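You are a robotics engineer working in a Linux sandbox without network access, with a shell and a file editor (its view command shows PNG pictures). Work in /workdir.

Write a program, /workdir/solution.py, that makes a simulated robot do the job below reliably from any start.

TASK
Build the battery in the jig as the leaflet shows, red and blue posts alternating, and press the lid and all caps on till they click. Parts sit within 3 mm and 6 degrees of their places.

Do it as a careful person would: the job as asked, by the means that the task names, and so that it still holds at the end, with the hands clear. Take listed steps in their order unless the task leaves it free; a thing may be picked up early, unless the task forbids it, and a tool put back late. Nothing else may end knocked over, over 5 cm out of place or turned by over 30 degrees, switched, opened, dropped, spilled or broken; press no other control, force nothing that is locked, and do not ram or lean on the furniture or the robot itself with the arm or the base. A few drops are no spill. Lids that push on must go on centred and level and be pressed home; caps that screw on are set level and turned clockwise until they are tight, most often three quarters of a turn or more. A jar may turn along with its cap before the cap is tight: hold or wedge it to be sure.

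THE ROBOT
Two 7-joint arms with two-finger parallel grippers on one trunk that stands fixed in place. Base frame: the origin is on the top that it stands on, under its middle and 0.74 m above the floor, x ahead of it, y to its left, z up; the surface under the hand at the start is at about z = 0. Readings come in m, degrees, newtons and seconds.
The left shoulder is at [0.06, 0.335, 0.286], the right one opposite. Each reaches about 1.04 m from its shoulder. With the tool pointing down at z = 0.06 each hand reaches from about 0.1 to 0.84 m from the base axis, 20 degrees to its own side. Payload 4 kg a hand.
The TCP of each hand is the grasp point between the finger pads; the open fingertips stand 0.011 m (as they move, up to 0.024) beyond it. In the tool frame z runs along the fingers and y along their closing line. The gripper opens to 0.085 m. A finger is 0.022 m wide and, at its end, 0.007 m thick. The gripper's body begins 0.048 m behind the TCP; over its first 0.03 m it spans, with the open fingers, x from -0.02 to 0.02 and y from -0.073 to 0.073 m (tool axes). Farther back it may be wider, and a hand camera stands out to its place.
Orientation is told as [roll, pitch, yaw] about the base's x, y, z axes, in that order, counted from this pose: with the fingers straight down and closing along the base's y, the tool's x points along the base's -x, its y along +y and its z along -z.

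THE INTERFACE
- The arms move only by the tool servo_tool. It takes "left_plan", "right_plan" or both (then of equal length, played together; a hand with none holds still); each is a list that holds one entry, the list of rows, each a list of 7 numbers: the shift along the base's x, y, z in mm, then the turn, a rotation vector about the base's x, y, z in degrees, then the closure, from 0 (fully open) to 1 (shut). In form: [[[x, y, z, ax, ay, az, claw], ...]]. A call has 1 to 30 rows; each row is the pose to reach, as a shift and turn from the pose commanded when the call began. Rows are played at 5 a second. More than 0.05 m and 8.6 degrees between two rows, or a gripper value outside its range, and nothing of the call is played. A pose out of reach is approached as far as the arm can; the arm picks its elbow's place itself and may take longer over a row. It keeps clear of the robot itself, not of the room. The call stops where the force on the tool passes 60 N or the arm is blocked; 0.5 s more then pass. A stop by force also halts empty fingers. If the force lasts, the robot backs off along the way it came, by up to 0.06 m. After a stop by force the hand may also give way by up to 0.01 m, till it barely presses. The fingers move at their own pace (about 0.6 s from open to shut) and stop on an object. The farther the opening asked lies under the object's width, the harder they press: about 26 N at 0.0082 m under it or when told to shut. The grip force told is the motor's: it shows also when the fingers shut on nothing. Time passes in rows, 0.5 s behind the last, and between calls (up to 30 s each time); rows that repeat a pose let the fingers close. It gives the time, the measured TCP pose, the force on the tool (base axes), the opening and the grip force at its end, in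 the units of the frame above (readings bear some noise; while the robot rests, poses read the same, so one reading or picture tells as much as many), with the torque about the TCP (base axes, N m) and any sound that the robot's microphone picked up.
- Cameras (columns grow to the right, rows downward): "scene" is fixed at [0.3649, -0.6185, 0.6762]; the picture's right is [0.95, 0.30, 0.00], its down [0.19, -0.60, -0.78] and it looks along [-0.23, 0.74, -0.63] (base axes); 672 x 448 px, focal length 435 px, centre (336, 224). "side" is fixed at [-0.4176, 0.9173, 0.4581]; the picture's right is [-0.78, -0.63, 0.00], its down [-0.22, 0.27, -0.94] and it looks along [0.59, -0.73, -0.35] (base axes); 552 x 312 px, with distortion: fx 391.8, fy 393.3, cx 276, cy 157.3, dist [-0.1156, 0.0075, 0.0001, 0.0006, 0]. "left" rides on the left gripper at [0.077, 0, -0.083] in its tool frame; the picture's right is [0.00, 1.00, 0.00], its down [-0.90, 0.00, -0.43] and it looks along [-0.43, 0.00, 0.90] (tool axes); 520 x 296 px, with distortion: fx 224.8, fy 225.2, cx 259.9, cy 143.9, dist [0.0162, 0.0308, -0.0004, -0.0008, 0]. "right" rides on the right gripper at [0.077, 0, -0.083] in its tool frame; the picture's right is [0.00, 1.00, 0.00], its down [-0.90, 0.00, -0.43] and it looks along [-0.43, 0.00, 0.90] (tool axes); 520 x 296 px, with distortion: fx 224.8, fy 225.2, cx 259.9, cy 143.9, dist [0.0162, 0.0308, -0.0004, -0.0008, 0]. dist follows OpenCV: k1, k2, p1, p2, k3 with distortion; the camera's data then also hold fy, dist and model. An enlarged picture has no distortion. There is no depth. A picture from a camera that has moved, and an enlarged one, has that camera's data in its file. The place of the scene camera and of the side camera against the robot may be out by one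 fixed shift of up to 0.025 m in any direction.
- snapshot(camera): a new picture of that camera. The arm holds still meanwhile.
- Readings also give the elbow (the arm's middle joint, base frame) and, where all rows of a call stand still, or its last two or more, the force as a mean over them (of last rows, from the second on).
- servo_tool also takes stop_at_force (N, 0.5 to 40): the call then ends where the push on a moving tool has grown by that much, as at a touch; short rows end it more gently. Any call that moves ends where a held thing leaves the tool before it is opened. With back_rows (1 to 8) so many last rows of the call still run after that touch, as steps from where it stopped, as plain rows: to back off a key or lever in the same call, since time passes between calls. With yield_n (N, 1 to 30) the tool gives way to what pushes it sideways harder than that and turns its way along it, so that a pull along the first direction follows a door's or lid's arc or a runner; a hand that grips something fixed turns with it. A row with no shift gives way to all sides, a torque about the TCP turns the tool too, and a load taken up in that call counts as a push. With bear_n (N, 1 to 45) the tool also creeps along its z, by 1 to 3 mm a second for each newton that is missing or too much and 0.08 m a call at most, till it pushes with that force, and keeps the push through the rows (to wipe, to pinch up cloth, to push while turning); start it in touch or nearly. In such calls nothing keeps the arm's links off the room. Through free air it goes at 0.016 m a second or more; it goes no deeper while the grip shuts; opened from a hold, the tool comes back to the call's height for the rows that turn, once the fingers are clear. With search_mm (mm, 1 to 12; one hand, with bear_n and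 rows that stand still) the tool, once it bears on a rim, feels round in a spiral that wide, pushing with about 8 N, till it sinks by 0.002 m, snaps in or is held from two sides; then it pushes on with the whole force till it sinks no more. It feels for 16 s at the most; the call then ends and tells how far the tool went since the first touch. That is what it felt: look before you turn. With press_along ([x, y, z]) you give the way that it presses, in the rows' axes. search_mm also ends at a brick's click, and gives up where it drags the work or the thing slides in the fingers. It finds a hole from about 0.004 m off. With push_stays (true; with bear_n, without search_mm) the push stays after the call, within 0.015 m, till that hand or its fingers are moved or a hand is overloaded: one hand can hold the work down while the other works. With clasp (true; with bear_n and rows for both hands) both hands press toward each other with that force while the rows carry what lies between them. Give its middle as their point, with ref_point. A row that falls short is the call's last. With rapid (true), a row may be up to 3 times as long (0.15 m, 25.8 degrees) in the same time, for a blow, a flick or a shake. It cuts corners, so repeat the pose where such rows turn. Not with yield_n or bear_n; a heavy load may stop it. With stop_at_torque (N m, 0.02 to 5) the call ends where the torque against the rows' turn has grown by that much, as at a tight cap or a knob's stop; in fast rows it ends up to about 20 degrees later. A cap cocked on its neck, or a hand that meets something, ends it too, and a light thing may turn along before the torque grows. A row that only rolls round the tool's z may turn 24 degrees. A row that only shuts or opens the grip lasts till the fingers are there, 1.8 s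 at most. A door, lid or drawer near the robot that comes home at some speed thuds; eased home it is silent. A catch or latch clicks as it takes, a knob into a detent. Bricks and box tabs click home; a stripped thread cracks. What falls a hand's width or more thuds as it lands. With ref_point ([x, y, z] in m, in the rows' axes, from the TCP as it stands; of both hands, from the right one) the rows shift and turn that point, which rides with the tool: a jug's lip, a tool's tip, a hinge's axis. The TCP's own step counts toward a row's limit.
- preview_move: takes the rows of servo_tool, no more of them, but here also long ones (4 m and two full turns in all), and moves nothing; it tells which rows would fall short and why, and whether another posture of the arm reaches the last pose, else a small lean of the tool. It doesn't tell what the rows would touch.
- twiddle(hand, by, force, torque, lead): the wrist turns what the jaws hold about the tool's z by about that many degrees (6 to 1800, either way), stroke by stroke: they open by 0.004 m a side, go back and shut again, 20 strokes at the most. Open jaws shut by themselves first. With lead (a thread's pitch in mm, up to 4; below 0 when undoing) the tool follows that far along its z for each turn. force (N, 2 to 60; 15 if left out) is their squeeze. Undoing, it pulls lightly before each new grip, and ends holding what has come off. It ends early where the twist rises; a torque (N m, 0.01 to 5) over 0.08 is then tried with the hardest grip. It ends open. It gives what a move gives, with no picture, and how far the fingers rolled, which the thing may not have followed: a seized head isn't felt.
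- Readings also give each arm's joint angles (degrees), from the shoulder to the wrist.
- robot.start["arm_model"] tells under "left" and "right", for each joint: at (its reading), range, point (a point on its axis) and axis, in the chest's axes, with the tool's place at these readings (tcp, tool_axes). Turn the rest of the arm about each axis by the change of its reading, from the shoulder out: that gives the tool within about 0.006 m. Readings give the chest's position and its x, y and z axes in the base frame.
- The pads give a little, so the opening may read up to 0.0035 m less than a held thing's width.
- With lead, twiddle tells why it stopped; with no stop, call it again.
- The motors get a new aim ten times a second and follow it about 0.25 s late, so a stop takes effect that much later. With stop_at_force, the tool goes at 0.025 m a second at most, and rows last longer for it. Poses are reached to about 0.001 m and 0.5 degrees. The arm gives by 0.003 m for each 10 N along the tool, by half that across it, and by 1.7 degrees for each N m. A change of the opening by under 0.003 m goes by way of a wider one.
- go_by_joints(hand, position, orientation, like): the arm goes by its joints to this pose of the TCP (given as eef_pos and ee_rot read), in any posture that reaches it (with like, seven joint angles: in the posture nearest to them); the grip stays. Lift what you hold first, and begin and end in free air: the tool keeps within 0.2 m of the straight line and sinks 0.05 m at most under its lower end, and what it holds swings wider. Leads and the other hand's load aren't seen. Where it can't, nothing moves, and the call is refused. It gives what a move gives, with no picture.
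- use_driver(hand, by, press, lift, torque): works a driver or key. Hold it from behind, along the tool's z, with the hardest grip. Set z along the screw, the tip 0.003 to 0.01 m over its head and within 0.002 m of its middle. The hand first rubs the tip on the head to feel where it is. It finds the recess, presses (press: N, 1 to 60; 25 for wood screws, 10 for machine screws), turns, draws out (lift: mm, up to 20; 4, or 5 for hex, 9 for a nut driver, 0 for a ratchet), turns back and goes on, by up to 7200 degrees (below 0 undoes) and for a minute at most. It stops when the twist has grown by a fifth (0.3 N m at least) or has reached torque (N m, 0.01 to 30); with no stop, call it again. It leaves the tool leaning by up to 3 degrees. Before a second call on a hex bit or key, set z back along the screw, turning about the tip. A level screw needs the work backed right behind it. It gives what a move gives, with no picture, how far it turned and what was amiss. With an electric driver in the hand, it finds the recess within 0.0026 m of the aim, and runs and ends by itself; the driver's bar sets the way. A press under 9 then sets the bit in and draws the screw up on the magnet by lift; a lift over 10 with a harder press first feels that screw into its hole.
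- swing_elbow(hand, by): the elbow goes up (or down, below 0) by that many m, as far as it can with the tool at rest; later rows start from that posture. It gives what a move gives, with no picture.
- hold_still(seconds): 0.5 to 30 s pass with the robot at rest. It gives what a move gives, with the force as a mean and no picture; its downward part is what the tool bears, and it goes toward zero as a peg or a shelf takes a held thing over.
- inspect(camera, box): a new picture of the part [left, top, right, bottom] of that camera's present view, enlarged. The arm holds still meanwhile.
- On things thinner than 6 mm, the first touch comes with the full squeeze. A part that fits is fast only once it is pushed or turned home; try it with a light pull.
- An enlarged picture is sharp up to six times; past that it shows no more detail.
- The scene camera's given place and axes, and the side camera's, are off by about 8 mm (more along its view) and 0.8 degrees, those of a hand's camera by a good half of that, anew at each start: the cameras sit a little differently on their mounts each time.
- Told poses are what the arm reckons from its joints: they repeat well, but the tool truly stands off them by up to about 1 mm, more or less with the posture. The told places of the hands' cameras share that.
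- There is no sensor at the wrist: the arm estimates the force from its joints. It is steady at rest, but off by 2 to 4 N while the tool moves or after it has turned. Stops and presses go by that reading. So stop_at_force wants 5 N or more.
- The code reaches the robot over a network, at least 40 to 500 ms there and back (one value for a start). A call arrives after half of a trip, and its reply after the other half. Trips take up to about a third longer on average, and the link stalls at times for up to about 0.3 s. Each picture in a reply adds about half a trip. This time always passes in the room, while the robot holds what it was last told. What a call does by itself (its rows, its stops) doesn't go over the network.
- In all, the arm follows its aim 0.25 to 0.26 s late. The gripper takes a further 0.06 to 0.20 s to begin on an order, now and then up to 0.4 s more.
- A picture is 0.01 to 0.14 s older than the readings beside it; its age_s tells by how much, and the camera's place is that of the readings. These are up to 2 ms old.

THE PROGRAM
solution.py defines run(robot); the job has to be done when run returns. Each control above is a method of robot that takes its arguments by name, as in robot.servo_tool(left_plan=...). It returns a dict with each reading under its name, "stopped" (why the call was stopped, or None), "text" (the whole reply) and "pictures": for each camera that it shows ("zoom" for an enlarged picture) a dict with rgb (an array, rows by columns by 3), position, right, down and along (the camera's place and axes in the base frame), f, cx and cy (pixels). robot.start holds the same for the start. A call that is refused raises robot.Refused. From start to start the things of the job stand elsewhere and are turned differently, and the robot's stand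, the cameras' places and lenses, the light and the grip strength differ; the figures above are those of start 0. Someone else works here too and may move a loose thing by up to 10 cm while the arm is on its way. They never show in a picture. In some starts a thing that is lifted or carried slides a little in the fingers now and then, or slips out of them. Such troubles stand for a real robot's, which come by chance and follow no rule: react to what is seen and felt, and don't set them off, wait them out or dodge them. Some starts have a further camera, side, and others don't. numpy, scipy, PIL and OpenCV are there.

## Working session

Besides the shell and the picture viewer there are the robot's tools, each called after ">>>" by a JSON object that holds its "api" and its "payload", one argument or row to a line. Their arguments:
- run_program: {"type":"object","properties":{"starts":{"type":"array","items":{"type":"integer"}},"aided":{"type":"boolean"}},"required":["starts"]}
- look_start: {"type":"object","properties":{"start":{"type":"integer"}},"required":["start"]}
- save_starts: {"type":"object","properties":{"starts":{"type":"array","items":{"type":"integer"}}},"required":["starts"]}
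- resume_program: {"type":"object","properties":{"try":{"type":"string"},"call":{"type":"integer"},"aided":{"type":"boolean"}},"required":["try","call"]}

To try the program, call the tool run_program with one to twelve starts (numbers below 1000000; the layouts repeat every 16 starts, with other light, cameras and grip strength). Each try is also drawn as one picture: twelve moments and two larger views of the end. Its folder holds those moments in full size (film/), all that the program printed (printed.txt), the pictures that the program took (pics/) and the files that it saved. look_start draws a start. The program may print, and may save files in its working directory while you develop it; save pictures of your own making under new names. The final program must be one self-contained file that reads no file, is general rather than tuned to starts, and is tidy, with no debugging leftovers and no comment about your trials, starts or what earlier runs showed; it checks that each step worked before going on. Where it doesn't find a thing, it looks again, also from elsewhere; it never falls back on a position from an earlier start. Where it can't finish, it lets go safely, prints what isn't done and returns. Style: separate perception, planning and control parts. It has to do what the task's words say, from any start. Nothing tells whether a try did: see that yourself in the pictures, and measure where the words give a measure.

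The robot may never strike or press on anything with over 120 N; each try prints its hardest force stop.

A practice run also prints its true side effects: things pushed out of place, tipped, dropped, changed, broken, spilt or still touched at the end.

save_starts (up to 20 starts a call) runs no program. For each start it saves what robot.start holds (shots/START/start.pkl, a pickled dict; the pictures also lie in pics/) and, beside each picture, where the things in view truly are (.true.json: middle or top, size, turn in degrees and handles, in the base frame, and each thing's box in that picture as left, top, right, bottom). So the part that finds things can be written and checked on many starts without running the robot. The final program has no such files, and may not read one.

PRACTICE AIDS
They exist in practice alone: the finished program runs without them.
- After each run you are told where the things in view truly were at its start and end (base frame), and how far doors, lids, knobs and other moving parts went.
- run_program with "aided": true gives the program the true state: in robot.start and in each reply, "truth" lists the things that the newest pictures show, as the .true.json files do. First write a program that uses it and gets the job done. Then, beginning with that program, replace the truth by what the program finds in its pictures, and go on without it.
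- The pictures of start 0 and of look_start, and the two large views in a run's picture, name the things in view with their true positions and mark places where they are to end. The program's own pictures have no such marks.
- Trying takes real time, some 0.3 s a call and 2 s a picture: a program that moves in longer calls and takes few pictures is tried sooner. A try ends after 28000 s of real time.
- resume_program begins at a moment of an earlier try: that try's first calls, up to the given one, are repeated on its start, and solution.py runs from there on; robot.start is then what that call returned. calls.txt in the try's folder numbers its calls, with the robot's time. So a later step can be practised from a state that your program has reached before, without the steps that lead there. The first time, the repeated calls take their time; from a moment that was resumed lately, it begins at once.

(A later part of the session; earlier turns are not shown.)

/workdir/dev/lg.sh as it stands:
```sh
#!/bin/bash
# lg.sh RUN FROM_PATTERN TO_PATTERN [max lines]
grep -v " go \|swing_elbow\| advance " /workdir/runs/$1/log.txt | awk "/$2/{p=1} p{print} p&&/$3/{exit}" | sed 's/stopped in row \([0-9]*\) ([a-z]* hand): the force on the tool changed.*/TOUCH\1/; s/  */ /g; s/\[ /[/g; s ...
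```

>>> {"api": "run_program", "payload": {
  "starts": [63,64,65,66,67,68,70,71,72,73,74,75]
}}

```text
start 63: the program ran to its end; ended at 905 s after 451 calls; force stops 0; side effects: none; picture: runs/029_start63/film.png
truly, at the start (base frame, m): plate group middle [0.17, 0.21, 0.05], turned -90.0 degrees; plate group middle [0.17, 0.162, 0.05], turned -90.0 degrees; plate group middle [0.17, 0.114, 0.05], turned -90.0 degrees; plate group middle [0.17, 0.066, 0.05], turned -90.0 degrees; plate group middle [0.17, 0.018, 0.05], turned -90.0 degrees; plate group middle [0.17, -0.03, 0.05], turned -90.0 degrees; cell link middle [0.359, -0.356, 0.005], turned -142.0 degrees; cell link middle [0.317, -0.258, 0.005], turned 42.0 degrees; cell link middle [0.024, -0.185, 0.005], turned -3.0 degrees; cell link middle [0.07, -0.126, 0.005], turned -156.0 degrees; battery lid middle [0.24, -0.516, 0.02], turned 102.0 degrees; vent cap middle [0.031, -0.611, 0.011], turned -172.0 degrees; vent cap middle [0.146, -0.417, 0.014], turned 73.0 degrees; vent cap middle [0.211, -0.721, 0.011], turned 19.0 degrees; vent cap middle [0.354, -0.526, 0.011], turned -106.0 degrees; vent cap middle [0.077, -0.663, 0.011], turned 23.0 degrees
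truly, at the end (base frame, m): plate group middle [0.2, -0.261, 0.055], turned 90.0 degrees; plate group middle [0.2, -0.213, 0.055], turned 90.0 degrees; plate group middle [0.2, -0.163, 0.055], turned 90.0 degrees; plate group middle [0.2, -0.236, 0.055], turned -90.0 degrees; plate group middle [0.2, -0.187, 0.055], turned -91.0 degrees; plate group middle [0.2, -0.138, 0.055], turned -90.0 degrees; cell link middle [0.178, -0.225, 0.091], turned -90.0 degrees; cell link middle [0.222, -0.201, 0.091], turned 90.0 degrees; cell link middle [0.223, -0.249, 0.091], turned 90.0 degrees; cell link middle [0.223, -0.152, 0.091], turned -90.0 degrees; battery lid middle [0.2, -0.2, 0.097], turned -90.0 degrees; vent cap middle [0.206, -0.212, 0.118], turned -79.0 degrees; vent cap middle [0.206, -0.261, 0.118], turned -95.0 degrees; vent cap middle [0.206, -0.163, 0.118], turned 98.0 degrees; vent cap middle [0.206, -0.139, 0.118], turned -70.0 degrees; vent cap middle [0.206, -0.188, 0.118], turned 85.0 degrees
The battery is built.

start 64: the program ran to its end; ended at 1350 s after 556 calls; force stops 0; side effects: nb vent4 is still touched; picture: runs/029_start64/film.png
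truly, at the start (base frame, m): plate group middle [0.17, 0.61, 0.05], turned -90.0 degrees; plate group middle [0.17, 0.562, 0.05], turned -90.0 degrees; plate group middle [0.17, 0.514, 0.05], turned -90.0 degrees; plate group middle [0.17, 0.466, 0.05], turned -90.0 degrees; plate group middle [0.17, 0.418, 0.05], turned -90.0 degrees; plate group middle [0.17, 0.37, 0.05], turned -90.0 degrees; cell link middle [0.304, 0.122, 0.005], turned 37.0 degrees; cell link middle [0.307, -0.021, 0.005], turned -125.0 degrees; cell link middle [0.047, 0.212, 0.005], turned -150.0 degrees; cell link middle [0.05, 0.097, 0.005], turned -166.0 degrees; cell link middle [0.166, 0.032, 0.017], turned 108.0 degrees; battery lid middle [0.314, -0.179, 0.02], turned -76.0 degrees; vent cap middle [0.008, 0.154, 0.011], turned 88.0 degrees; vent cap middle [0.161, -0.302, 0.011], turned 94.0 degrees; vent cap middle [-0.008, -0.127, 0.011], turned 141.0 degrees; vent cap middle [0.366, 0.043, 0.011], turned 80.0 degrees
truly, at the end (base frame, m): plate group middle [0.199, 0.262, 0.055], turned -90.0 degrees; plate group middle [0.2, 0.212, 0.055], turned -90.0 degrees; plate group middle [0.201, 0.164, 0.055], turned -90.0 degrees; plate group middle [0.201, 0.237, 0.055], turned 90.0 degrees; plate group middle [0.2, 0.14, 0.055], turned 90.0 degrees; plate group middle [0.2, 0.188, 0.055], turned 90.0 degrees; cell link middle [0.223, 0.2, 0.091], turned -90.0 degrees; cell link middle [0.178, 0.225, 0.091], turned -90.0 degrees; cell link middle [0.223, 0.249, 0.091], turned 91.0 degrees; cell link middle [0.178, 0.176, 0.091], turned 90.0 degrees; cell link middle [0.222, 0.152, 0.091], turned 90.0 degrees; battery lid middle [0.2, 0.2, 0.097], turned -90.0 degrees; vent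 cap middle [0.282, -0.084, 0.009], turned 46.0 degrees; vent cap middle [0.161, -0.302, 0.011], turned 94.0 degrees; vent cap middle [-0.008, -0.127, 0.011], turned 141.0 degrees; vent cap middle [0.206, 0.237, 0.118], turned 133.0 degrees
plate group in cell 5: a plate group is not where it was
plate group in cell 2: a plate group has slipped out of the fingers
plate group in cell 4: a plate group has slipped out of the fingers
vent cap of cell 2: a vent cap has slipped out of the fingers
vent cap of cell 3: the right arm was held up: out of reach
vent cap of cell 4: the right arm cannot reach that far
vent cap of cell 4: the right arm cannot reach that far
vent cap of cell 4: the right arm cannot reach that far
vent cap of cell 4: the right arm cannot reach that far
vent cap of cell 4: the right arm cannot reach that far
vent cap of cell 4: the right arm cannot reach that far
vent cap of cell 4: the right arm cannot reach that far
vent cap of cell 4: the right arm cannot reach that far
vent cap of cell 4: the right arm cannot reach that far
vent cap of cell 4: the right arm cannot reach that far
vent cap of cell 4: the right arm cannot reach that far
vent cap of cell 4: the right arm cannot reach that far
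vent cap of cell 4: the right arm cannot reach that far
vent cap of cell 4: the right arm cannot reach that far
vent cap of cell 4: the right arm cannot reach that far
vent cap of cell 4: the right arm cannot reach that far
vent cap of cell 4: the right arm cannot reach that far
vent cap of cell 4: the right arm cannot reach that far
vent cap of cell 4: the right arm cannot reach that far
vent cap of cell 4: the right arm cannot reach that far
vent cap of cell 4: the right arm cannot reach that far
vent cap of cell 4: the right arm cannot reach that far
vent cap of cell 4: the right arm cannot reach that far
vent cap of cell 4: the right arm cannot reach that far
vent cap of cell 4: the right arm cannot reach that far
vent cap of cell 4: the right arm cannot reach that far
vent cap of cell 4: the right arm cannot reach that far
vent cap of cell 4: the right arm cannot reach that far
vent cap of cell 4: the right arm cannot reach that far
vent cap of cell 4: the right arm cannot reach that far
Stopped: the vent cap of cell 4 does not go in.
Not done: vent cap of cell 4, vent cap of cell 5, vent cap of cell 6, red terminal cap, blue terminal cap.

start 65: the program ran to its end; ended at 1295 s after 621 calls; force stops 0; side effects: none; picture: runs/029_start65/film.png
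truly, at the start (base frame, m): plate group middle [0.17, 0.41, 0.05], turned -90.0 degrees; plate group middle [0.17, 0.362, 0.05], turned -90.0 degrees; plate group middle [0.17, 0.314, 0.05], turned -90.0 degrees; plate group middle [0.17, 0.266, 0.05], turned -90.0 degrees; plate group middle [0.17, 0.218, 0.05], turned -90.0 degrees; plate group middle [0.17, 0.17, 0.05], turned -90.0 degrees; cell link middle [0.286, -0.135, 0.012], turned -90.0 degrees; cell link middle [0.169, -0.219, 0.005], turned -176.0 degrees; cell link middle [0.479, -0.245, 0.005], turned 63.0 degrees; cell link middle [0.197, -0.311, 0.005], turned 133.0 degrees; cell link middle [0.058, -0.093, 0.005], turned 15.0 degrees; battery lid middle [0.27, -0.335, 0.02], turned -90.0 degrees; vent cap middle [0.163, -0.132, 0.014], turned -86.0 degrees; vent cap middle [0.112, -0.235, 0.011], turned -117.0 degrees; vent cap middle [0.03, -0.463, 0.011], turned 153.0 degrees; vent cap middle [0.197, -0.255, 0.011], turned 175.0 degrees
truly, at the end (base frame, m): plate group middle [0.2, -0.062, 0.055], turned 90.0 degrees; plate group middle [0.2, 0.037, 0.055], turned 91.0 degrees; plate group middle [0.2, -0.013, 0.055], turned 90.0 degrees; plate group middle [0.2, -0.037, 0.055], turned -90.0 degrees; plate group middle [0.2, 0.011, 0.055], turned -90.0 degrees; plate group middle [0.2, 0.061, 0.055], turned -90.0 degrees; cell link middle [0.222, 0.048, 0.091], turned 91.0 degrees; cell link middle [0.223, -0.049, 0.091], turned 90.0 degrees; cell link middle [0.177, -0.024, 0.091], turned 90.0 degrees; battery lid middle [0.2, 0.0, 0.097], turned -90.0 degrees; vent cap middle [0.206, -0.062, 0.118], turned -73.0 degrees; vent cap middle [0.206, 0.012, 0.118], turned -80.0 degrees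; vent cap middle [0.206, -0.037, 0.118], turned -29.0 degrees; vent cap middle [0.206, 0.061, 0.118], turned -173.0 degrees; vent cap middle [0.206, 0.036, 0.118], turned 76.0 degrees; vent cap middle [0.206, -0.013, 0.118], turned 42.0 degrees
plate group in cell 2: a plate group has slipped out of the fingers
plate group in cell 6: a plate group is not where it was
plate group in cell 6: a plate group has slipped out of the fingers
cell link 2-3: a cell link has slipped out of the fingers
cell link 4-5: the left arm was held up: stopped in row 3 (left hand): the held thing left the tool; the commanded pose is now the measured one
cell link 4-5: a cell link is not where it was
vent cap of cell 6: a vent cap has slipped out of the fingers
The battery is built.

start 66: the program ran to its end; ended at 1456 s after 582 calls; force stops 0; side effects: none; picture: runs/029_start66/film.png
truly, at the start (base frame, m): plate group middle [0.17, 0.56, 0.05], turned -90.0 degrees; plate group middle [0.17, 0.512, 0.05], turned -90.0 degrees; plate group middle [0.17, 0.464, 0.05], turned -90.0 degrees; plate group middle [0.17, 0.416, 0.05], turned -90.0 degrees; plate group middle [0.17, 0.368, 0.05], turned -90.0 degrees; plate group middle [0.17, 0.32, 0.05], turned -90.0 degrees; cell link middle [0.09, 0.103, 0.005], turned 57.0 degrees; cell link middle [0.008, -0.261, 0.005], turned 2.0 degrees; cell link middle [0.223, 0.03, 0.005], turned 164.0 degrees; cell link middle [0.31, -0.283, 0.005], turned -173.0 degrees; cell link middle [0.058, 0.245, 0.005], turned 164.0 degrees; battery lid middle [0.289, -0.154, 0.02], turned -87.0 degrees; vent cap middle [0.201, -0.13, 0.009], turned -89.0 degrees; vent cap middle [0.128, 0.003, 0.017], turned -15.0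 degrees; vent cap middle [0.098, 0.046, 0.011], turned -139.0 degrees; vent cap middle [0.313, 0.114, 0.011], turned 100.0 degrees
truly, at the end (base frame, m): plate group middle [0.2, 0.212, 0.055], turned -90.0 degrees; plate group middle [0.201, 0.162, 0.055], turned -90.0 degrees; plate group middle [0.2, 0.114, 0.055], turned -90.0 degrees; plate group middle [0.2, 0.187, 0.055], turned 90.0 degrees; plate group middle [0.2, 0.139, 0.055], turned 90.0 degrees; plate group middle [0.201, 0.089, 0.055], turned 90.0 degrees; cell link middle [0.223, 0.151, 0.091], turned 90.0 degrees; cell link middle [0.179, 0.127, 0.091], turned 89.0 degrees; cell link middle [0.223, 0.102, 0.091], turned 89.0 degrees; battery lid middle [0.2, 0.15, 0.097], turned -90.0 degrees; vent cap middle [0.206, 0.113, 0.118], turned -88.0 degrees; vent cap middle [0.206, 0.211, 0.118], turned -14.0 degrees; vent cap middle [0.206, 0.187, 0.118], turned -80.0 degrees; vent cap middle [0.206, 0.089, 0.118], turned 49.0 degrees; vent cap middle [0.206, 0.138, 0.118], turned 55.0 degrees; vent cap middle [0.206, 0.162, 0.118], turned -50.0 degrees
The battery is built.

start 67: the program ran to its end; ended at 843 s after 311 calls; force stops 0; side effects: nb link0 on the floor; picture: runs/029_start67/film.png
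truly, at the start (base frame, m): plate group middle [0.17, 0.31, 0.05], turned -90.0 degrees; plate group middle [0.17, 0.262, 0.05], turned -90.0 degrees; plate group middle [0.17, 0.214, 0.05], turned -90.0 degrees; plate group middle [0.17, 0.166, 0.05], turned -90.0 degrees; plate group middle [0.17, 0.118, 0.05], turned -90.0 degrees; plate group middle [0.17, 0.07, 0.05], turned -90.0 degrees; cell link middle [0.016, -0.223, 0.005], turned 172.0 degrees; cell link middle [0.154, 0.031, 0.005], turned 1.0 degrees; cell link middle [0.255, -0.581, 0.005], turned -89.0 degrees; cell link middle [0.289, 0.054, 0.005], turned 147.0 degrees; cell link middle [0.101, -0.086, 0.005], turned 72.0 degrees; battery lid middle [0.371, -0.459, 0.02], turned -177.0 degrees; vent cap middle [0.179, -0.304, 0.017], turned -3.0 degrees; vent cap middle [0.086, -0.193, 0.011], turned -81.0 degrees; vent cap middle [0.019, -0.566, 0.011], turned -28.0 degrees; vent cap middle [0.09, -0.152, 0.011], turned -127.0 degrees
truly, at the end (base frame, m): plate group middle [0.2, -0.161, 0.055], turned 90.0 degrees; plate group middle [0.201, -0.112, 0.055], turned 90.0 degrees; plate group middle [0.201, -0.063, 0.055], turned 91.0 degrees; plate group middle [0.2, -0.136, 0.055], turned -90.0 degrees; plate group middle [0.2, -0.088, 0.055], turned -90.0 degrees; plate group middle [0.201, -0.038, 0.055], turned -90.0 degrees; cell link middle [-0.627, -0.254, -0.735], turned 112.0 degrees; cell link middle [0.223, -0.099, 0.091], turned 90.0 degrees; cell link middle [0.222, -0.05, 0.091], turned 89.0 degrees; cell link middle [0.101, -0.086, 0.005], turned 72.0 degrees; battery lid middle [0.371, -0.459, 0.02], turned -177.0 degrees; vent cap middle [0.179, -0.304, 0.017], turned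 -3.0 degrees; vent cap middle [0.086, -0.193, 0.011], turned -81.0 degrees; vent cap middle [0.019, -0.566, 0.011], turned -28.0 degrees; vent cap middle [0.09, -0.152, 0.011], turned -127.0 degrees; vent cap middle [0.021, -0.477, 0.011], turned 29.0 degrees
plate group in cell 1: a plate group has slipped out of the fingers
cell link 2-3: the right arm finds no way
cell link 2-3: the right arm finds no way
cell link 2-3: the right arm finds no way
cell link 2-3: the right arm finds no way
cell link 2-3: the right arm finds no way
cell link 2-3: the right arm finds no way
cell link 2-3: the right arm finds no way
cell link 2-3: the right arm finds no way
cell link 2-3: the right arm finds no way
cell link 2-3: the right arm finds no way
cell link 2-3: the right arm finds no way
cell link 2-3: the right arm finds no way
cell link 2-3: the right arm finds no way
cell link 2-3: the right arm finds no way
cell link 2-3: the right arm finds no way
cell link 2-3: the right arm finds no way
cell link 2-3: the right arm finds no way
cell link 2-3: the right arm finds no way
cell link 2-3: the right arm finds no way
cell link 2-3: the right arm finds no way
cell link 2-3: the right arm finds no way
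cell link 2-3: the right arm finds no way
cell link 2-3: the right arm finds no way
cell link 2-3: the right arm finds no way
cell link 2-3: the right arm finds no way
cell link 2-3: the right arm finds no way
cell link 2-3: the right arm finds no way
cell link 2-3: the right arm finds no way
cell link 2-3: the right arm finds no way
Stopped: the cell link 2-3 does not go in.
Not done: cell link 2-3, cell link 4-5, lid, vent cap of cell 1, vent cap of cell 2, vent cap of cell 3, vent cap of cell 4, vent cap of cell 5, vent cap of cell 6, red terminal cap, blue terminal cap.

start 68: the program ran to its end; ended at 2266 s after 922 calls; force stops 0; side effects: none; picture: runs/029_start68/film.png
truly, at the start (base frame, m): plate group middle [0.17, 0.61, 0.05], turned -90.0 degrees; plate group middle [0.17, 0.562, 0.05], turned -90.0 degrees; plate group middle [0.17, 0.514, 0.05], turned -90.0 degrees; plate group middle [0.17, 0.466, 0.05], turned -90.0 degrees; plate group middle [0.17, 0.418, 0.05], turned -90.0 degrees; plate group middle [0.17, 0.37, 0.05], turned -90.0 degrees; cell link middle [0.306, 0.303, 0.005], turned 109.0 degrees; cell link middle [0.008, 0.177, 0.005], turned 62.0 degrees; cell link middle [0.343, 0.15, 0.005], turned 76.0 degrees; cell link middle [0.289, -0.125, 0.005], turned -169.0 degrees; cell link middle [0.354, -0.006, 0.005], turned -161.0 degrees; battery lid middle [0.395, -0.127, 0.02], turned 93.0 degrees; vent cap middle [0.144, 0.099, 0.019], turned -171.0 degrees; vent cap middle [0.223, 0.027, 0.017], turned 159.0 degrees; vent cap middle [0.286, -0.173, 0.011], turned 119.0 degrees; vent cap middle [0.06, 0.213, 0.011], turned 159.0 degrees
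truly, at the end (base frame, m): plate group middle [0.447, 0.194, 0.041], turned -180.0 degrees; plate group middle [0.2, 0.262, 0.055], turned -90.0 degrees; plate group middle [0.2, 0.213, 0.055], turned -90.0 degrees; plate group middle [0.2, 0.163, 0.055], turned -90.0 degrees; plate group middle [0.2, 0.237, 0.055], turned 90.0 degrees; plate group middle [0.2, 0.188, 0.055], turned 90.0 degrees; cell link middle [0.306, 0.303, 0.005], turned 109.0 degrees; cell link middle [0.008, 0.177, 0.005], turned 62.0 degrees; cell link middle [0.343, 0.15, 0.005], turned 76.0 degrees; cell link middle [0.289, -0.125, 0.005], turned -169.0 degrees; cell link middle [0.354, -0.006, 0.005], turned -161.0 degrees; battery lid middle [0.395, -0.127, 0.02], turned 93.0 degrees; vent cap middle [0.144, 0.099, 0.019], turned -171.0 degrees; vent cap middle [0.223, 0.027, 0.017], turned 159.0 degrees; vent cap middle [0.286, -0.173, 0.011], turned 119.0 degrees; vent cap middle [0.06, 0.213, 0.011], turned 159.0 degrees
plate group in cell 1: a plate group has slipped out of the fingers
plate group in cell 1: a plate group has slipped out of the fingers
plate group in cell 2: the part came down on something
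plate group in cell 2: a plate group has slipped out of the fingers
plate group in cell 2: a plate group has slipped out of the fingers
Stopped: no plate group is to be seen.
Not done: plate group in cell 6, cell link 1-2, cell link 3-4, cell link 5-6, cell link 2-3, cell link 4-5, lid, vent cap of cell 1, vent cap of cell 2, vent cap of cell 3, vent cap of cell 4, vent cap of cell 5, vent cap of cell 6, red terminal cap, blue terminal cap.

start 70: the program ran to its end; ended at 1862 s after 731 calls; force stops 0; side effects: none; picture: runs/029_start70/film.png
truly, at the start (base frame, m): plate group middle [0.17, 0.21, 0.05], turned -90.0 degrees; plate group middle [0.17, 0.162, 0.05], turned -90.0 degrees; plate group middle [0.17, 0.114, 0.05], turned -90.0 degrees; plate group middle [0.17, 0.066, 0.05], turned -90.0 degrees; plate group middle [0.17, 0.018, 0.05], turned -90.0 degrees; plate group middle [0.17, -0.03, 0.05], turned -90.0 degrees; cell link middle [0.32, -0.31, 0.005], turned 168.0 degrees; cell link middle [0.164, -0.426, 0.005], turned 155.0 degrees; cell link middle [0.074, -0.141, 0.005], turned -59.0 degrees; cell link middle [0.317, -0.2, 0.005], turned -122.0 degrees; cell link middle [0.042, -0.246, 0.005], turned -94.0 degrees; battery lid middle [0.334, -0.56, 0.02], turned -68.0 degrees; vent cap middle [0.026, -0.171, 0.011], turned 165.0 degrees; vent cap middle [0.203, -0.631, 0.011], turned 95.0 degrees; vent cap middle [0.139, -0.684, 0.011], turned -153.0 degrees; vent cap middle [0.027, -0.627, 0.011], turned 14.0 degrees
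truly, at the end (base frame, m): plate group middle [0.2, -0.213, 0.055], turned 90.0 degrees; plate group middle [0.2, -0.164, 0.055], turned 90.0 degrees; plate group middle [0.201, -0.261, 0.055], turned 90.0 degrees; plate group middle [0.2, -0.237, 0.055], turned -90.0 degrees; plate group middle [0.2, -0.188, 0.055], turned -90.0 degrees; plate group middle [0.2, -0.139, 0.055], turned -90.0 degrees; cell link middle [0.222, -0.152, 0.091], turned 90.0 degrees; cell link middle [0.178, -0.226, 0.091], turned 90.0 degrees; cell link middle [0.223, -0.25, 0.091], turned -90.0 degrees; cell link middle [0.222, -0.201, 0.091], turned -90.0 degrees; cell link middle [0.178, -0.176, 0.091], turned -89.0 degrees; battery lid middle [0.2, -0.201, 0.097], turned -90.0 degrees; vent cap middle [0.206, -0.188, 0.118], turned 146.0 degrees; vent cap middle [0.206, -0.164, 0.118], turned -34.0 degrees; vent cap middle [0.206, -0.237, 0.118], turned 83.0 degrees; vent cap middle [0.113, -0.33, 0.009], turned 51.0 degrees
plate group in cell 2: a plate group has slipped out of the fingers
plate group in cell 6: the right arm finds no way
plate group in cell 6: the right arm finds no way
plate group in cell 6: the right arm finds no way
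plate group in cell 6: the right arm finds no way
plate group in cell 6: a plate group is not where it was
plate group in cell 6: the right arm finds no way
plate group in cell 6: the right arm finds no way
plate group in cell 6: the right arm finds no way
plate group in cell 6: the part came down on something
cell link 1-2: a cell link is not where it was
vent cap of cell 4: a vent cap has slipped out of the fingers
vent cap of cell 5: a vent cap is not where it was
vent cap of cell 6: the right arm cannot reach that far
vent cap of cell 6: the right arm cannot reach that far
vent cap of cell 6: the right arm cannot reach that far
vent cap of cell 6: the right arm cannot reach that far
vent cap of cell 6: the right arm cannot reach that far
vent cap of cell 6: the right arm cannot reach that far
vent cap of cell 6: the right arm cannot reach that far
vent cap of cell 6: the right arm cannot reach that far
vent cap of cell 6: the right arm cannot reach that far
vent cap of cell 6: the right arm cannot reach that far
vent cap of cell 6: the right arm cannot reach that far
vent cap of cell 6: the right arm cannot reach that far
vent cap of cell 6: the right arm cannot reach that far
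vent cap of cell 6: the right arm cannot reach that far
vent cap of cell 6: the right arm cannot reach that far
vent cap of cell 6: the right arm cannot reach that far
vent cap of cell 6: the right arm cannot reach that far
vent cap of cell 6: the right arm cannot reach that far
vent cap of cell 6: the right arm cannot reach that far
vent cap of cell 6: the right arm cannot reach that far
vent cap of cell 6: the right arm cannot reach that far
vent cap of cell 6: the right arm cannot reach that far
vent cap of cell 6: the right arm cannot reach that far
vent cap of cell 6: the right arm cannot reach that far
vent cap of cell 6: the right arm cannot reach that far
vent cap of cell 6: the right arm cannot reach that far
vent cap of cell 6: the right arm cannot reach that far
vent cap of cell 6: the right arm cannot reach that far
vent cap of cell 6: the right arm cannot reach that far
vent cap of cell 6: the right arm cannot reach that far
Stopped: the vent cap of cell 6 does not go in.
Not done: vent cap of cell 6, red terminal cap, blue terminal cap.

start 71: the program ran to its end; ended at 962 s after 439 calls; force stops 0; side effects: none; picture: runs/029_start71/film.png
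truly, at the start (base frame, m): plate group middle [0.17, 0.21, 0.05], turned -90.0 degrees; plate group middle [0.17, 0.162, 0.05], turned -90.0 degrees; plate group middle [0.17, 0.114, 0.05], turned -90.0 degrees; plate group middle [0.17, 0.066, 0.05], turned -90.0 degrees; plate group middle [0.17, 0.018, 0.05], turned -90.0 degrees; plate group middle [0.17, -0.03, 0.05], turned -90.0 degrees; cell link middle [0.19, -0.576, 0.005], turned 109.0 degrees; cell link middle [0.116, -0.094, 0.01], turned -57.0 degrees; cell link middle [0.315, -0.28, 0.005], turned -79.0 degrees; cell link middle [0.052, -0.183, 0.005], turned -2.0 degrees; cell link middle [0.202, -0.49, 0.005], turned -90.0 degrees; battery lid middle [0.275, -0.522, 0.02], turned -88.0 degrees; vent cap middle [0.088, -0.252, 0.011], turned -155.0 degrees; vent cap middle [0.048, -0.691, 0.011], turned -89.0 degrees; vent cap middle [0.102, -0.416, 0.011], turned -148.0 degrees; vent cap middle [0.436, -0.515, 0.011], turned -85.0 degrees
truly, at the end (base frame, m): plate group middle [0.2, -0.261, 0.055], turned 89.0 degrees; plate group middle [0.2, -0.212, 0.055], turned 90.0 degrees; plate group middle [0.2, -0.163, 0.055], turned 90.0 degrees; plate group middle [0.201, -0.237, 0.055], turned -90.0 degrees; plate group middle [0.2, -0.188, 0.055], turned -90.0 degrees; plate group middle [0.2, -0.139, 0.055], turned -90.0 degrees; cell link middle [0.179, -0.225, 0.091], turned -90.0 degrees; cell link middle [0.223, -0.25, 0.091], turned -90.0 degrees; cell link middle [0.223, -0.151, 0.091], turned 90.0 degrees; cell link middle [0.178, -0.175, 0.091], turned 89.0 degrees; battery lid middle [0.2, -0.201, 0.097], turned -90.0 degrees; vent cap middle [0.206, -0.237, 0.118], turned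 158.0 degrees; vent cap middle [0.206, -0.188, 0.118], turned -17.0 degrees; vent cap middle [0.206, -0.213, 0.118], turned -6.0 degrees; vent cap middle [0.206, -0.164, 0.118], turned -44.0 degrees; vent cap middle [0.206, -0.139, 0.118], turned -161.0 degrees
The battery is built.

start 72: the program ran to its end; ended at 1564 s after 675 calls; force stops 0; side effects: none; picture: runs/029_start72/film.png
truly, at the start (base frame, m): plate group middle [0.17, 0.61, 0.05], turned -90.0 degrees; plate group middle [0.17, 0.562, 0.05], turned -90.0 degrees; plate group middle [0.17, 0.514, 0.05], turned -90.0 degrees; plate group middle [0.17, 0.466, 0.05], turned -90.0 degrees; plate group middle [0.17, 0.418, 0.05], turned -90.0 degrees; plate group middle [0.17, 0.37, 0.05], turned -90.0 degrees; cell link middle [0.023, -0.202, 0.005], turned -153.0 degrees; cell link middle [0.307, 0.201, 0.005], turned -87.0 degrees; cell link middle [0.004, -0.148, 0.005], turned -37.0 degrees; cell link middle [0.154, -0.254, 0.008], turned -80.0 degrees; cell link middle [0.353, -0.059, 0.005], turned 155.0 degrees; battery lid middle [0.375, -0.213, 0.02], turned 10.0 degrees; vent cap middle [0.263, 0.033, 0.017], turned -71.0 degrees; vent cap middle [0.057, 0.193, 0.011], turned -100.0 degrees; vent cap middle [0.224, -0.065, 0.011], turned 27.0 degrees; vent cap middle [0.004, 0.115, 0.011], turned 114.0 degrees
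truly, at the end (base frame, m): plate group middle [0.2, 0.14, 0.055], turned 90.0 degrees; plate group middle [0.201, 0.262, 0.055], turned -90.0 degrees; plate group middle [0.201, 0.213, 0.055], turned -90.0 degrees; plate group middle [0.201, 0.163, 0.055], turned -90.0 degrees; plate group middle [0.2, 0.237, 0.055], turned 91.0 degrees; plate group middle [0.201, 0.188, 0.055], turned 90.0 degrees; cell link middle [0.223, 0.201, 0.091], turned -90.0 degrees; cell link middle [0.178, 0.224, 0.091], turned -90.0 degrees; cell link middle [0.179, 0.177, 0.091], turned 90.0 degrees; cell link middle [0.222, 0.151, 0.091], turned 90.0 degrees; cell link middle [0.223, 0.249, 0.091], turned -90.0 degrees; battery lid middle [0.2, 0.201, 0.097], turned -90.0 degrees; vent cap middle [0.206, 0.213, 0.118], turned -51.0 degrees; vent cap middle [0.206, 0.262, 0.118], turned -117.0 degrees; vent cap middle [0.206, 0.164, 0.118], turned 44.0 degrees; vent cap middle [0.206, 0.189, 0.118], turned 156.0 degrees
plate group in cell 1: a plate group has slipped out of the fingers
plate group in cell 4: a plate group has slipped out of the fingers
plate group in cell 6: a plate group has slipped out of the fingers
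cell link 3-4: a cell link has slipped out of the fingers
cell link 3-4: a cell link has slipped out of the fingers
cell link 3-4: a cell link has slipped out of the fingers
cell link 4-5: a cell link has been slid out of a corner
cell link 4-5: a cell link has slipped out of the fingers
The battery is built.

start 73: the program ran to its end; ended at 1035 s after 482 calls; force stops 0; side effects: none; picture: runs/029_start73/film.png
truly, at the start (base frame, m): plate group middle [0.17, 0.31, 0.05], turned -90.0 degrees; plate group middle [0.17, 0.262, 0.05], turned -90.0 degrees; plate group middle [0.17, 0.214, 0.05], turned -90.0 degrees; plate group middle [0.17, 0.166, 0.05], turned -90.0 degrees; plate group middle [0.17, 0.118, 0.05], turned -90.0 degrees; plate group middle [0.17, 0.07, 0.05], turned -90.0 degrees; cell link middle [0.144, -0.225, 0.008], turned 172.0 degrees; cell link middle [0.307, 0.057, 0.005], turned -12.0 degrees; cell link middle [0.042, -0.127, 0.005], turned -58.0 degrees; cell link middle [0.225, -0.232, 0.008], turned 178.0 degrees; cell link middle [0.32, -0.098, 0.005], turned -60.0 degrees; battery lid middle [0.348, -0.52, 0.02], turned 120.0 degrees; vent cap middle [0.281, -0.163, 0.011], turned 149.0 degrees; vent cap middle [0.024, -0.461, 0.011], turned 4.0 degrees; vent cap middle [0.347, -0.232, 0.011], turned 98.0 degrees; vent cap middle [0.139, -0.307, 0.017], turned 99.0 degrees
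truly, at the end (base frame, m): plate group middle [0.2, -0.161, 0.055], turned 90.0 degrees; plate group middle [0.201, -0.112, 0.055], turned 90.0 degrees; plate group middle [0.201, -0.063, 0.055], turned 90.0 degrees; plate group middle [0.199, -0.137, 0.055], turned -90.0 degrees; plate group middle [0.2, -0.087, 0.055], turned -90.0 degrees; plate group middle [0.2, -0.039, 0.055], turned -90.0 degrees; cell link middle [0.178, -0.125, 0.091], turned -91.0 degrees; cell link middle [0.223, -0.051, 0.091], turned -90.0 degrees; cell link middle [0.178, -0.076, 0.091], turned 90.0 degrees; cell link middle [0.222, -0.149, 0.091], turned -90.0 degrees; battery lid middle [0.2, -0.1, 0.097], turned -90.0 degrees; vent cap middle [0.206, -0.063, 0.118], turned 123.0 degrees; vent cap middle [0.206, -0.137, 0.118], turned 163.0 degrees; vent cap middle [0.206, -0.039, 0.118], turned 92.0 degrees; vent cap middle [0.206, -0.161, 0.118], turned 40.0 degrees; vent cap middle [0.206, -0.112, 0.118], turned 8.0 degrees
The battery is built.

start 74: the program ran to its end; ended at 1900 s after 767 calls; force stops 0; side effects: none; picture: runs/029_start74/film.png
truly, at the start (base frame, m): plate group middle [0.17, 0.21, 0.05], turned -90.0 degrees; plate group middle [0.17, 0.162, 0.05], turned -90.0 degrees; plate group middle [0.17, 0.114, 0.05], turned -90.0 degrees; plate group middle [0.17, 0.066, 0.05], turned -90.0 degrees; plate group middle [0.17, 0.018, 0.05], turned -90.0 degrees; plate group middle [0.17, -0.03, 0.05], turned -90.0 degrees; cell link middle [0.31, -0.273, 0.005], turned -35.0 degrees; cell link middle [0.178, -0.083, 0.01], turned 83.0 degrees; cell link middle [0.241, -0.483, 0.005], turned -132.0 degrees; cell link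 middle [0.012, -0.63, 0.005], turned -28.0 degrees; cell link middle [0.014, -0.164, 0.005], turned 144.0 degrees; battery lid middle [0.274, -0.669, 0.02], turned 88.0 degrees; vent cap middle [0.095, -0.196, 0.011], turned 13.0 degrees; vent cap middle [0.232, -0.55, 0.011], turned -139.0 degrees; vent cap middle [0.089, -0.267, 0.011], turned 98.0 degrees; vent cap middle [0.322, -0.324, 0.011], turned -34.0 degrees
truly, at the end (base frame, m): plate group middle [0.201, -0.212, 0.055], turned 90.0 degrees; plate group middle [0.201, -0.164, 0.055], turned 90.0 degrees; plate group middle [0.2, -0.237, 0.055], turned -90.0 degrees; plate group middle [0.2, -0.188, 0.055], turned -90.0 degrees; plate group middle [0.2, -0.261, 0.055], turned 90.0 degrees; plate group middle [0.2, -0.138, 0.055], turned -90.0 degrees; cell link middle [0.222, -0.151, 0.091], turned -90.0 degrees; cell link middle [0.178, -0.224, 0.091], turned -91.0 degrees; cell link middle [0.179, -0.175, 0.091], turned 90.0 degrees; cell link middle [0.222, -0.2, 0.091], turned 89.0 degrees; battery lid middle [0.2, -0.2, 0.097], turned -90.0 degrees; vent cap middle [0.206, -0.138, 0.118], turned 21.0 degrees; vent cap middle [0.206, -0.187, 0.118], turned -54.0 degrees; vent cap middle [0.206, -0.261, 0.118], turned -125.0 degrees; vent cap middle [0.206, -0.236, 0.118], turned 116.0 degrees; vent cap middle [0.206, -0.163, 0.118], turned 172.0 degrees
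plate group in cell 3: a plate group has slipped out of the fingers
plate group in cell 6: a plate group is not where it was
plate group in cell 6: a plate group has slipped out of the fingers
plate group in cell 6: a plate group has been slid out of a corner
plate group in cell 6: a plate group has been slid out of a corner
plate group in cell 6: a plate group has been slid out of a corner
plate group in cell 6: a plate group has been slid out of a corner
plate group in cell 6: a plate group has been slid out of a corner
plate group in cell 6: a plate group has been slid out of a corner
plate group in cell 6: a plate group has slipped out of the fingers
plate group in cell 6: a plate group has slipped out of the fingers
cell link 5-6: the fingers met something on their way to the part
vent cap of cell 1: a vent cap is not where it was
vent cap of cell 4: the part does not show in the fingers as it should
vent cap of cell 4: the part does not show in the fingers as it should
vent cap of cell 4: a vent cap is not where it was
The battery is built.

start 75: the program ran to its end; ended at 1558 s after 675 calls; force stops 0; side effects: none; picture: runs/029_start75/film.png
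truly, at the start (base frame, m): plate group middle [0.17, 0.61, 0.05], turned -90.0 degrees; plate group middle [0.17, 0.562, 0.05], turned -90.0 degrees; plate group middle [0.17, 0.514, 0.05], turned -90.0 degrees; plate group middle [0.17, 0.466, 0.05], turned -90.0 degrees; plate group middle [0.17, 0.418, 0.05], turned -90.0 degrees; plate group middle [0.17, 0.37, 0.05], turned -90.0 degrees; cell link middle [0.091, 0.119, 0.005], turned -157.0 degrees; cell link middle [0.057, 0.232, 0.005], turned 0.0 degrees; cell link middle [0.333, 0.268, 0.005], turned 128.0 degrees; cell link middle [0.048, 0.173, 0.005], turned -140.0 degrees; cell link middle [0.295, 0.331, 0.005], turned -20.0 degrees; battery lid middle [0.269, -0.124, 0.02], turned -90.0 degrees; vent cap middle [0.355, -0.065, 0.011], turned -101.0 degrees; vent cap middle [-0.003, -0.217, 0.011], turned 115.0 degrees; vent cap middle [0.305, 0.158, 0.011], turned 94.0 degrees; vent cap middle [0.037, -0.194, 0.011], turned 68.0 degrees
truly, at the end (base frame, m): plate group middle [0.2, 0.261, 0.055], turned -90.0 degrees; plate group middle [0.2, 0.213, 0.055], turned -90.0 degrees; plate group middle [0.199, 0.164, 0.055], turned -90.0 degrees; plate group middle [0.2, 0.237, 0.055], turned 90.0 degrees; plate group middle [0.199, 0.188, 0.055], turned 90.0 degrees; plate group middle [0.2, 0.139, 0.055], turned 90.0 degrees; cell link middle [0.222, 0.249, 0.091], turned 90.0 degrees; cell link middle [0.222, 0.2, 0.091], turned -90.0 degrees; battery lid middle [0.2, 0.2, 0.097], turned -90.0 degrees; vent cap middle [0.206, 0.213, 0.118], turned -69.0 degrees; vent cap middle [0.206, 0.139, 0.118], turned -147.0 degrees; vent cap middle [0.206, 0.164, 0.118], turned 144.0 degrees; vent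 cap middle [0.206, 0.188, 0.118], turned -59.0 degrees; blue terminal cover middle [0.17, 0.139, 0.115], turned 117.0 degrees; box of nitrile gloves middle [0.56, 0.67, 0.033], turned -86.0 degrees
plate group in cell 5: a plate group has slipped out of the fingers
plate group in cell 6: a plate group has slipped out of the fingers
plate group in cell 6: a plate group is not where it was
plate group in cell 6: a plate group is not where it was
plate group in cell 6: a plate group is not where it was
plate group in cell 6: a plate group is not where it was
plate group in cell 6: a plate group has been slid out of a corner
plate group in cell 6: a plate group is not where it was
cell link 5-6: a cell link has gone
The battery is built.
```

```bash
cd /workdir && W=200 bash dev/lg.sh 029_start64 "DONE vent cap of cell 2" "zzzz" 42; echo; W=200 bash dev/lg.sh 029_start70 "DONE vent cap of cell 5" "zzzz" 16
```

```text
1219s #511 fill DONE vent cap of cell 2 clicks 3 cpu 20.8
1219s #511 take right vent cap [114.4 132.9 11.0 yaw 23.0 tilt 0.0] w 18 lean 15 in tool [-9.2 0. 25.1]
1224s #513 refit vent cap sup 0.94 [113.9 133.9 11.1 yaw 23.0 tilt 0.1] moved [-0.5 1. 0.1] [-0.1 0.1 -0. ] 
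1229s #515 set_fingers 0.0 -> 18.0 F [-1.3, 1.7, 1.1] 
1232s #516 put right seat [205.8 212.6 115.7 yaw -44.8 tilt 0.0] lean 15
1238s #519 refit held vent cap sup 0.87 [207.0 214.8 153.1 yaw -44.6 tilt 7.1] moved [0.7 1.5 3.4] [1.1 -6.8 0.2] 
1238s #520 refit lid sup 0.93 [200.9 201.4 76.2 yaw 0.1 tilt 0.0] moved [1.1 1.1 0.3] [-0. 0. 0.] 
1244s #522 reply [0.2067, 0.213, 0.1467] F [0.3, 0.4, 1.5] w 0.0177 TOUCH6
1244s #522 lower off [0.3 0. 6.4] 
1248s #523 reply [0.2068, 0.2128, 0.1449] F [-0.6, -3.0, 1.6] w 0.0177 heard: snap | TOUCH18
1250s #524 set_fingers 26.7 -> 26.4 F [-0.3, -0.5, 0.4] 
1251s #525 reply [0.2037, 0.2154, 0.1521] F [0.3, -1.1, 0.0] w 0.0264 right hand out of reach, approached as far as the arm can: row 1 (row 1: the arm would meet the other arm; short by 0.005 m and 0.
1251s #525 TROUBLE the right arm was held up: out of reach 
1251s #525 fill DONE vent cap of cell 3 clicks 4 cpu 2.4
1251s #525 take left vent cap [-7.5 -126.8 11.0 yaw -83.6 tilt 0.0] w 18 lean 15 in tool [-9.2 -0. 25.1]
1253s #526 reply [0.2039, 0.2153, 0.1521] F [0.0, -0.1, -0.1] w 0.0264 right hand out of reach, approached as far as the arm can: row 1 (row 1: the arm would meet the other arm; short by 0.005 m and 0
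1253s #526 TROUBLE the right arm cannot reach that far 
1253s #526 take left vent cap [-7.5 -126.8 11.0 yaw -83.6 tilt 0.0] w 18 lean 15 in tool [-9.2 0. 25.1]
1256s #527 reply [0.2039, 0.2153, 0.1521] F [0.1, 0.0, -0.3] w 0.0264 right hand out of reach, approached as far as the arm can: row 1 (row 1: the arm would meet the other arm; short by 0.005 m and 0.
1256s #527 TROUBLE the right arm cannot reach that far 
1256s #527 take left vent cap [-7.5 -126.8 11.0 yaw -83.6 tilt 0.0] w 18 lean 15 in tool [-9.2 -0. 25.1]
1258s #528 reply [0.2039, 0.2153, 0.1521] F [0.0, -0.1, -0.1] w 0.0264 right hand out of reach, approached as far as the arm can: row 1 (row 1: the arm would meet the other arm; short by 0.005 m and 0
1258s #528 TROUBLE the right arm cannot reach that far 
1258s #528 take left vent cap [-7.5 -126.8 11.0 yaw -83.6 tilt 0.0] w 18 lean 15 in tool [-9.2 0. 25.1]
1261s #529 reply [0.2039, 0.2153, 0.1521] F [0.0, 0.1, 0.1] w 0.0264 right hand out of reach, approached as far as the arm can: row 1 (row 1: the arm would meet the other arm; short by 0.005 m and 0.0
1261s #529 TROUBLE the right arm cannot reach that far 
1267s #530 reply [0.204, 0.2155, 0.1522] F [0.3, 0.8, 0.5] w 0.0177 right hand out of reach, approached as far as the arm can: row 1 (row 1: the arm would meet the other arm; short by 0.005 m and 0.0 
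1267s #530 TROUBLE the right arm cannot reach that far 
1267s #530 take left vent cap [-7.5 -126.8 11.0 yaw -83.6 tilt 0.0] w 18 lean 15 in tool [-9.2 0. 25.1]
1270s #531 reply [0.2039, 0.2155, 0.1522] F [0.7, 0.8, 0.3] w 0.0177 right hand out of reach, approached as far as the arm can: row 1 (row 1: the arm would meet the other arm; short by 0.005 m and 0.0
1270s #531 TROUBLE the right arm cannot reach that far 
1270s #531 take left vent cap [-7.5 -126.8 11.0 yaw -83.6 tilt 0.0] w 18 lean 15 in tool [-9.2 0. 25.1]
1272s #532 reply [0.2039, 0.2154, 0.1522] F [0.5, 0.6, 0.3] w 0.0177 right hand out of reach, approached as far as the arm can: row 1 (row 1: the arm would meet the other arm; short by 0.005 m and 0.0
1272s #532 TROUBLE the right arm cannot reach that far 
1272s #532 take right vent cap [-7.5 -126.8 11.0 yaw -83.6 tilt 0.0] w 18 lean 15 in tool [-9.2 0. 25.1]
1275s #533 reply [0.2039, 0.2154, 0.1522] F [0.3, 0.3, -0.1] w 0.0304 right hand out of reach, approached as far as the arm can: row 1 (row 1: the arm would meet the other arm; short by 0.005 m and 0.
1275s #533 TROUBLE the right arm cannot reach that far 
1275s #533 take left vent cap [162.5 -302.3 11.0 yaw 70.8 tilt 0.0] w 18 lean 15 in tool [9.2 0. 25.1]
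1278s #534 reply [0.2039, 0.2154, 0.1521] F [0.0, 0.0, 0.0] w 0.0304 right hand out of reach, approached as far as the arm can: row 1 (row 1: the arm would meet the other arm; short by 0.005 m and 0.0
1278s #534 TROUBLE the right arm cannot reach that far 
1283s #535 reply [0.2039, 0.2154, 0.1522] F [0.0, -0.1, -0.1] w 0.0304 right hand out of reach, approached as far as the arm can: row 1 (row 1: the arm would meet the other arm; short by 0.005 m and 0
1283s #535 TROUBLE the right arm cannot reach that far 

1240s #583 fill DONE vent cap of cell 5 clicks 6 cpu 35.7
1262s #587 reply [0.1417, -0.3336, 0.046] F [0.0, -2.0, 2.6] w 0.0 right hand out of reach, approached as far as the arm can: row 10 (row 10: the arm would meet the robot's body; short by 0.004 m and 
1262s #587 TROUBLE the right arm cannot reach that far 
1284s #592 reply [0.1437, -0.3426, 0.042] F [-2.6, 0.0, 1.6] w 0.0 right hand out of reach, approached as far as the arm can: row 10 (row 10: the arm would meet the robot's body; short by 0.004 m and 
1284s #592 TROUBLE the right arm cannot reach that far 
1305s #597 reply [0.1417, -0.3336, 0.0461] F [1.5, -1.3, 1.5] w 0.0 right hand out of reach, approached as far as the arm can: row 9 (row 9: the arm would meet the robot's body; short by 0.003 m and 0
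1305s #597 TROUBLE the right arm cannot reach that far 
1328s #603 reply [0.1406, -0.3488, 0.0429] F [0.8, 0.6, 1.4] w 0.0 right hand out of reach, approached as far as the arm can: row 9 (row 9: the arm would meet the robot's body; short by 0.004 m and 0.
1328s #603 TROUBLE the right arm cannot reach that far 
1350s #608 reply [0.1415, -0.3335, 0.0459] F [1.8, -0.2, -0.2] w 0.0 right hand out of reach, approached as far as the arm can: row 9 (row 9: the arm would meet the robot's body; short by 0.003 m and 
1350s #608 TROUBLE the right arm cannot reach that far 
1370s #613 reply [0.1437, -0.3431, 0.043] F [0.6, 1.4, 1.1] w 0.0 right hand out of reach, approached as far as the arm can: row 10 (row 10: the arm would meet the robot's body; short by 0.005 m and 0
1370s #613 TROUBLE the right arm cannot reach that far 
1382s #616 reply [0.1404, -0.3491, 0.0424] F [-1.7, 0.1, 0.0] w 0.0 right hand out of reach, approached as far as the arm can: row 9 (row 9: the arm would meet the robot's body; short by 0.004 m and 0
1382s #616 TROUBLE the right arm cannot reach that far 
1403s #621 reply [0.141, -0.3339, 0.0463] F [1.0, 2.2, -0.9] w 0.0 right hand out of reach, approached as far as the arm can: row 10 (row 10: the arm would meet the robot's body; short by 0.004 m and 
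```

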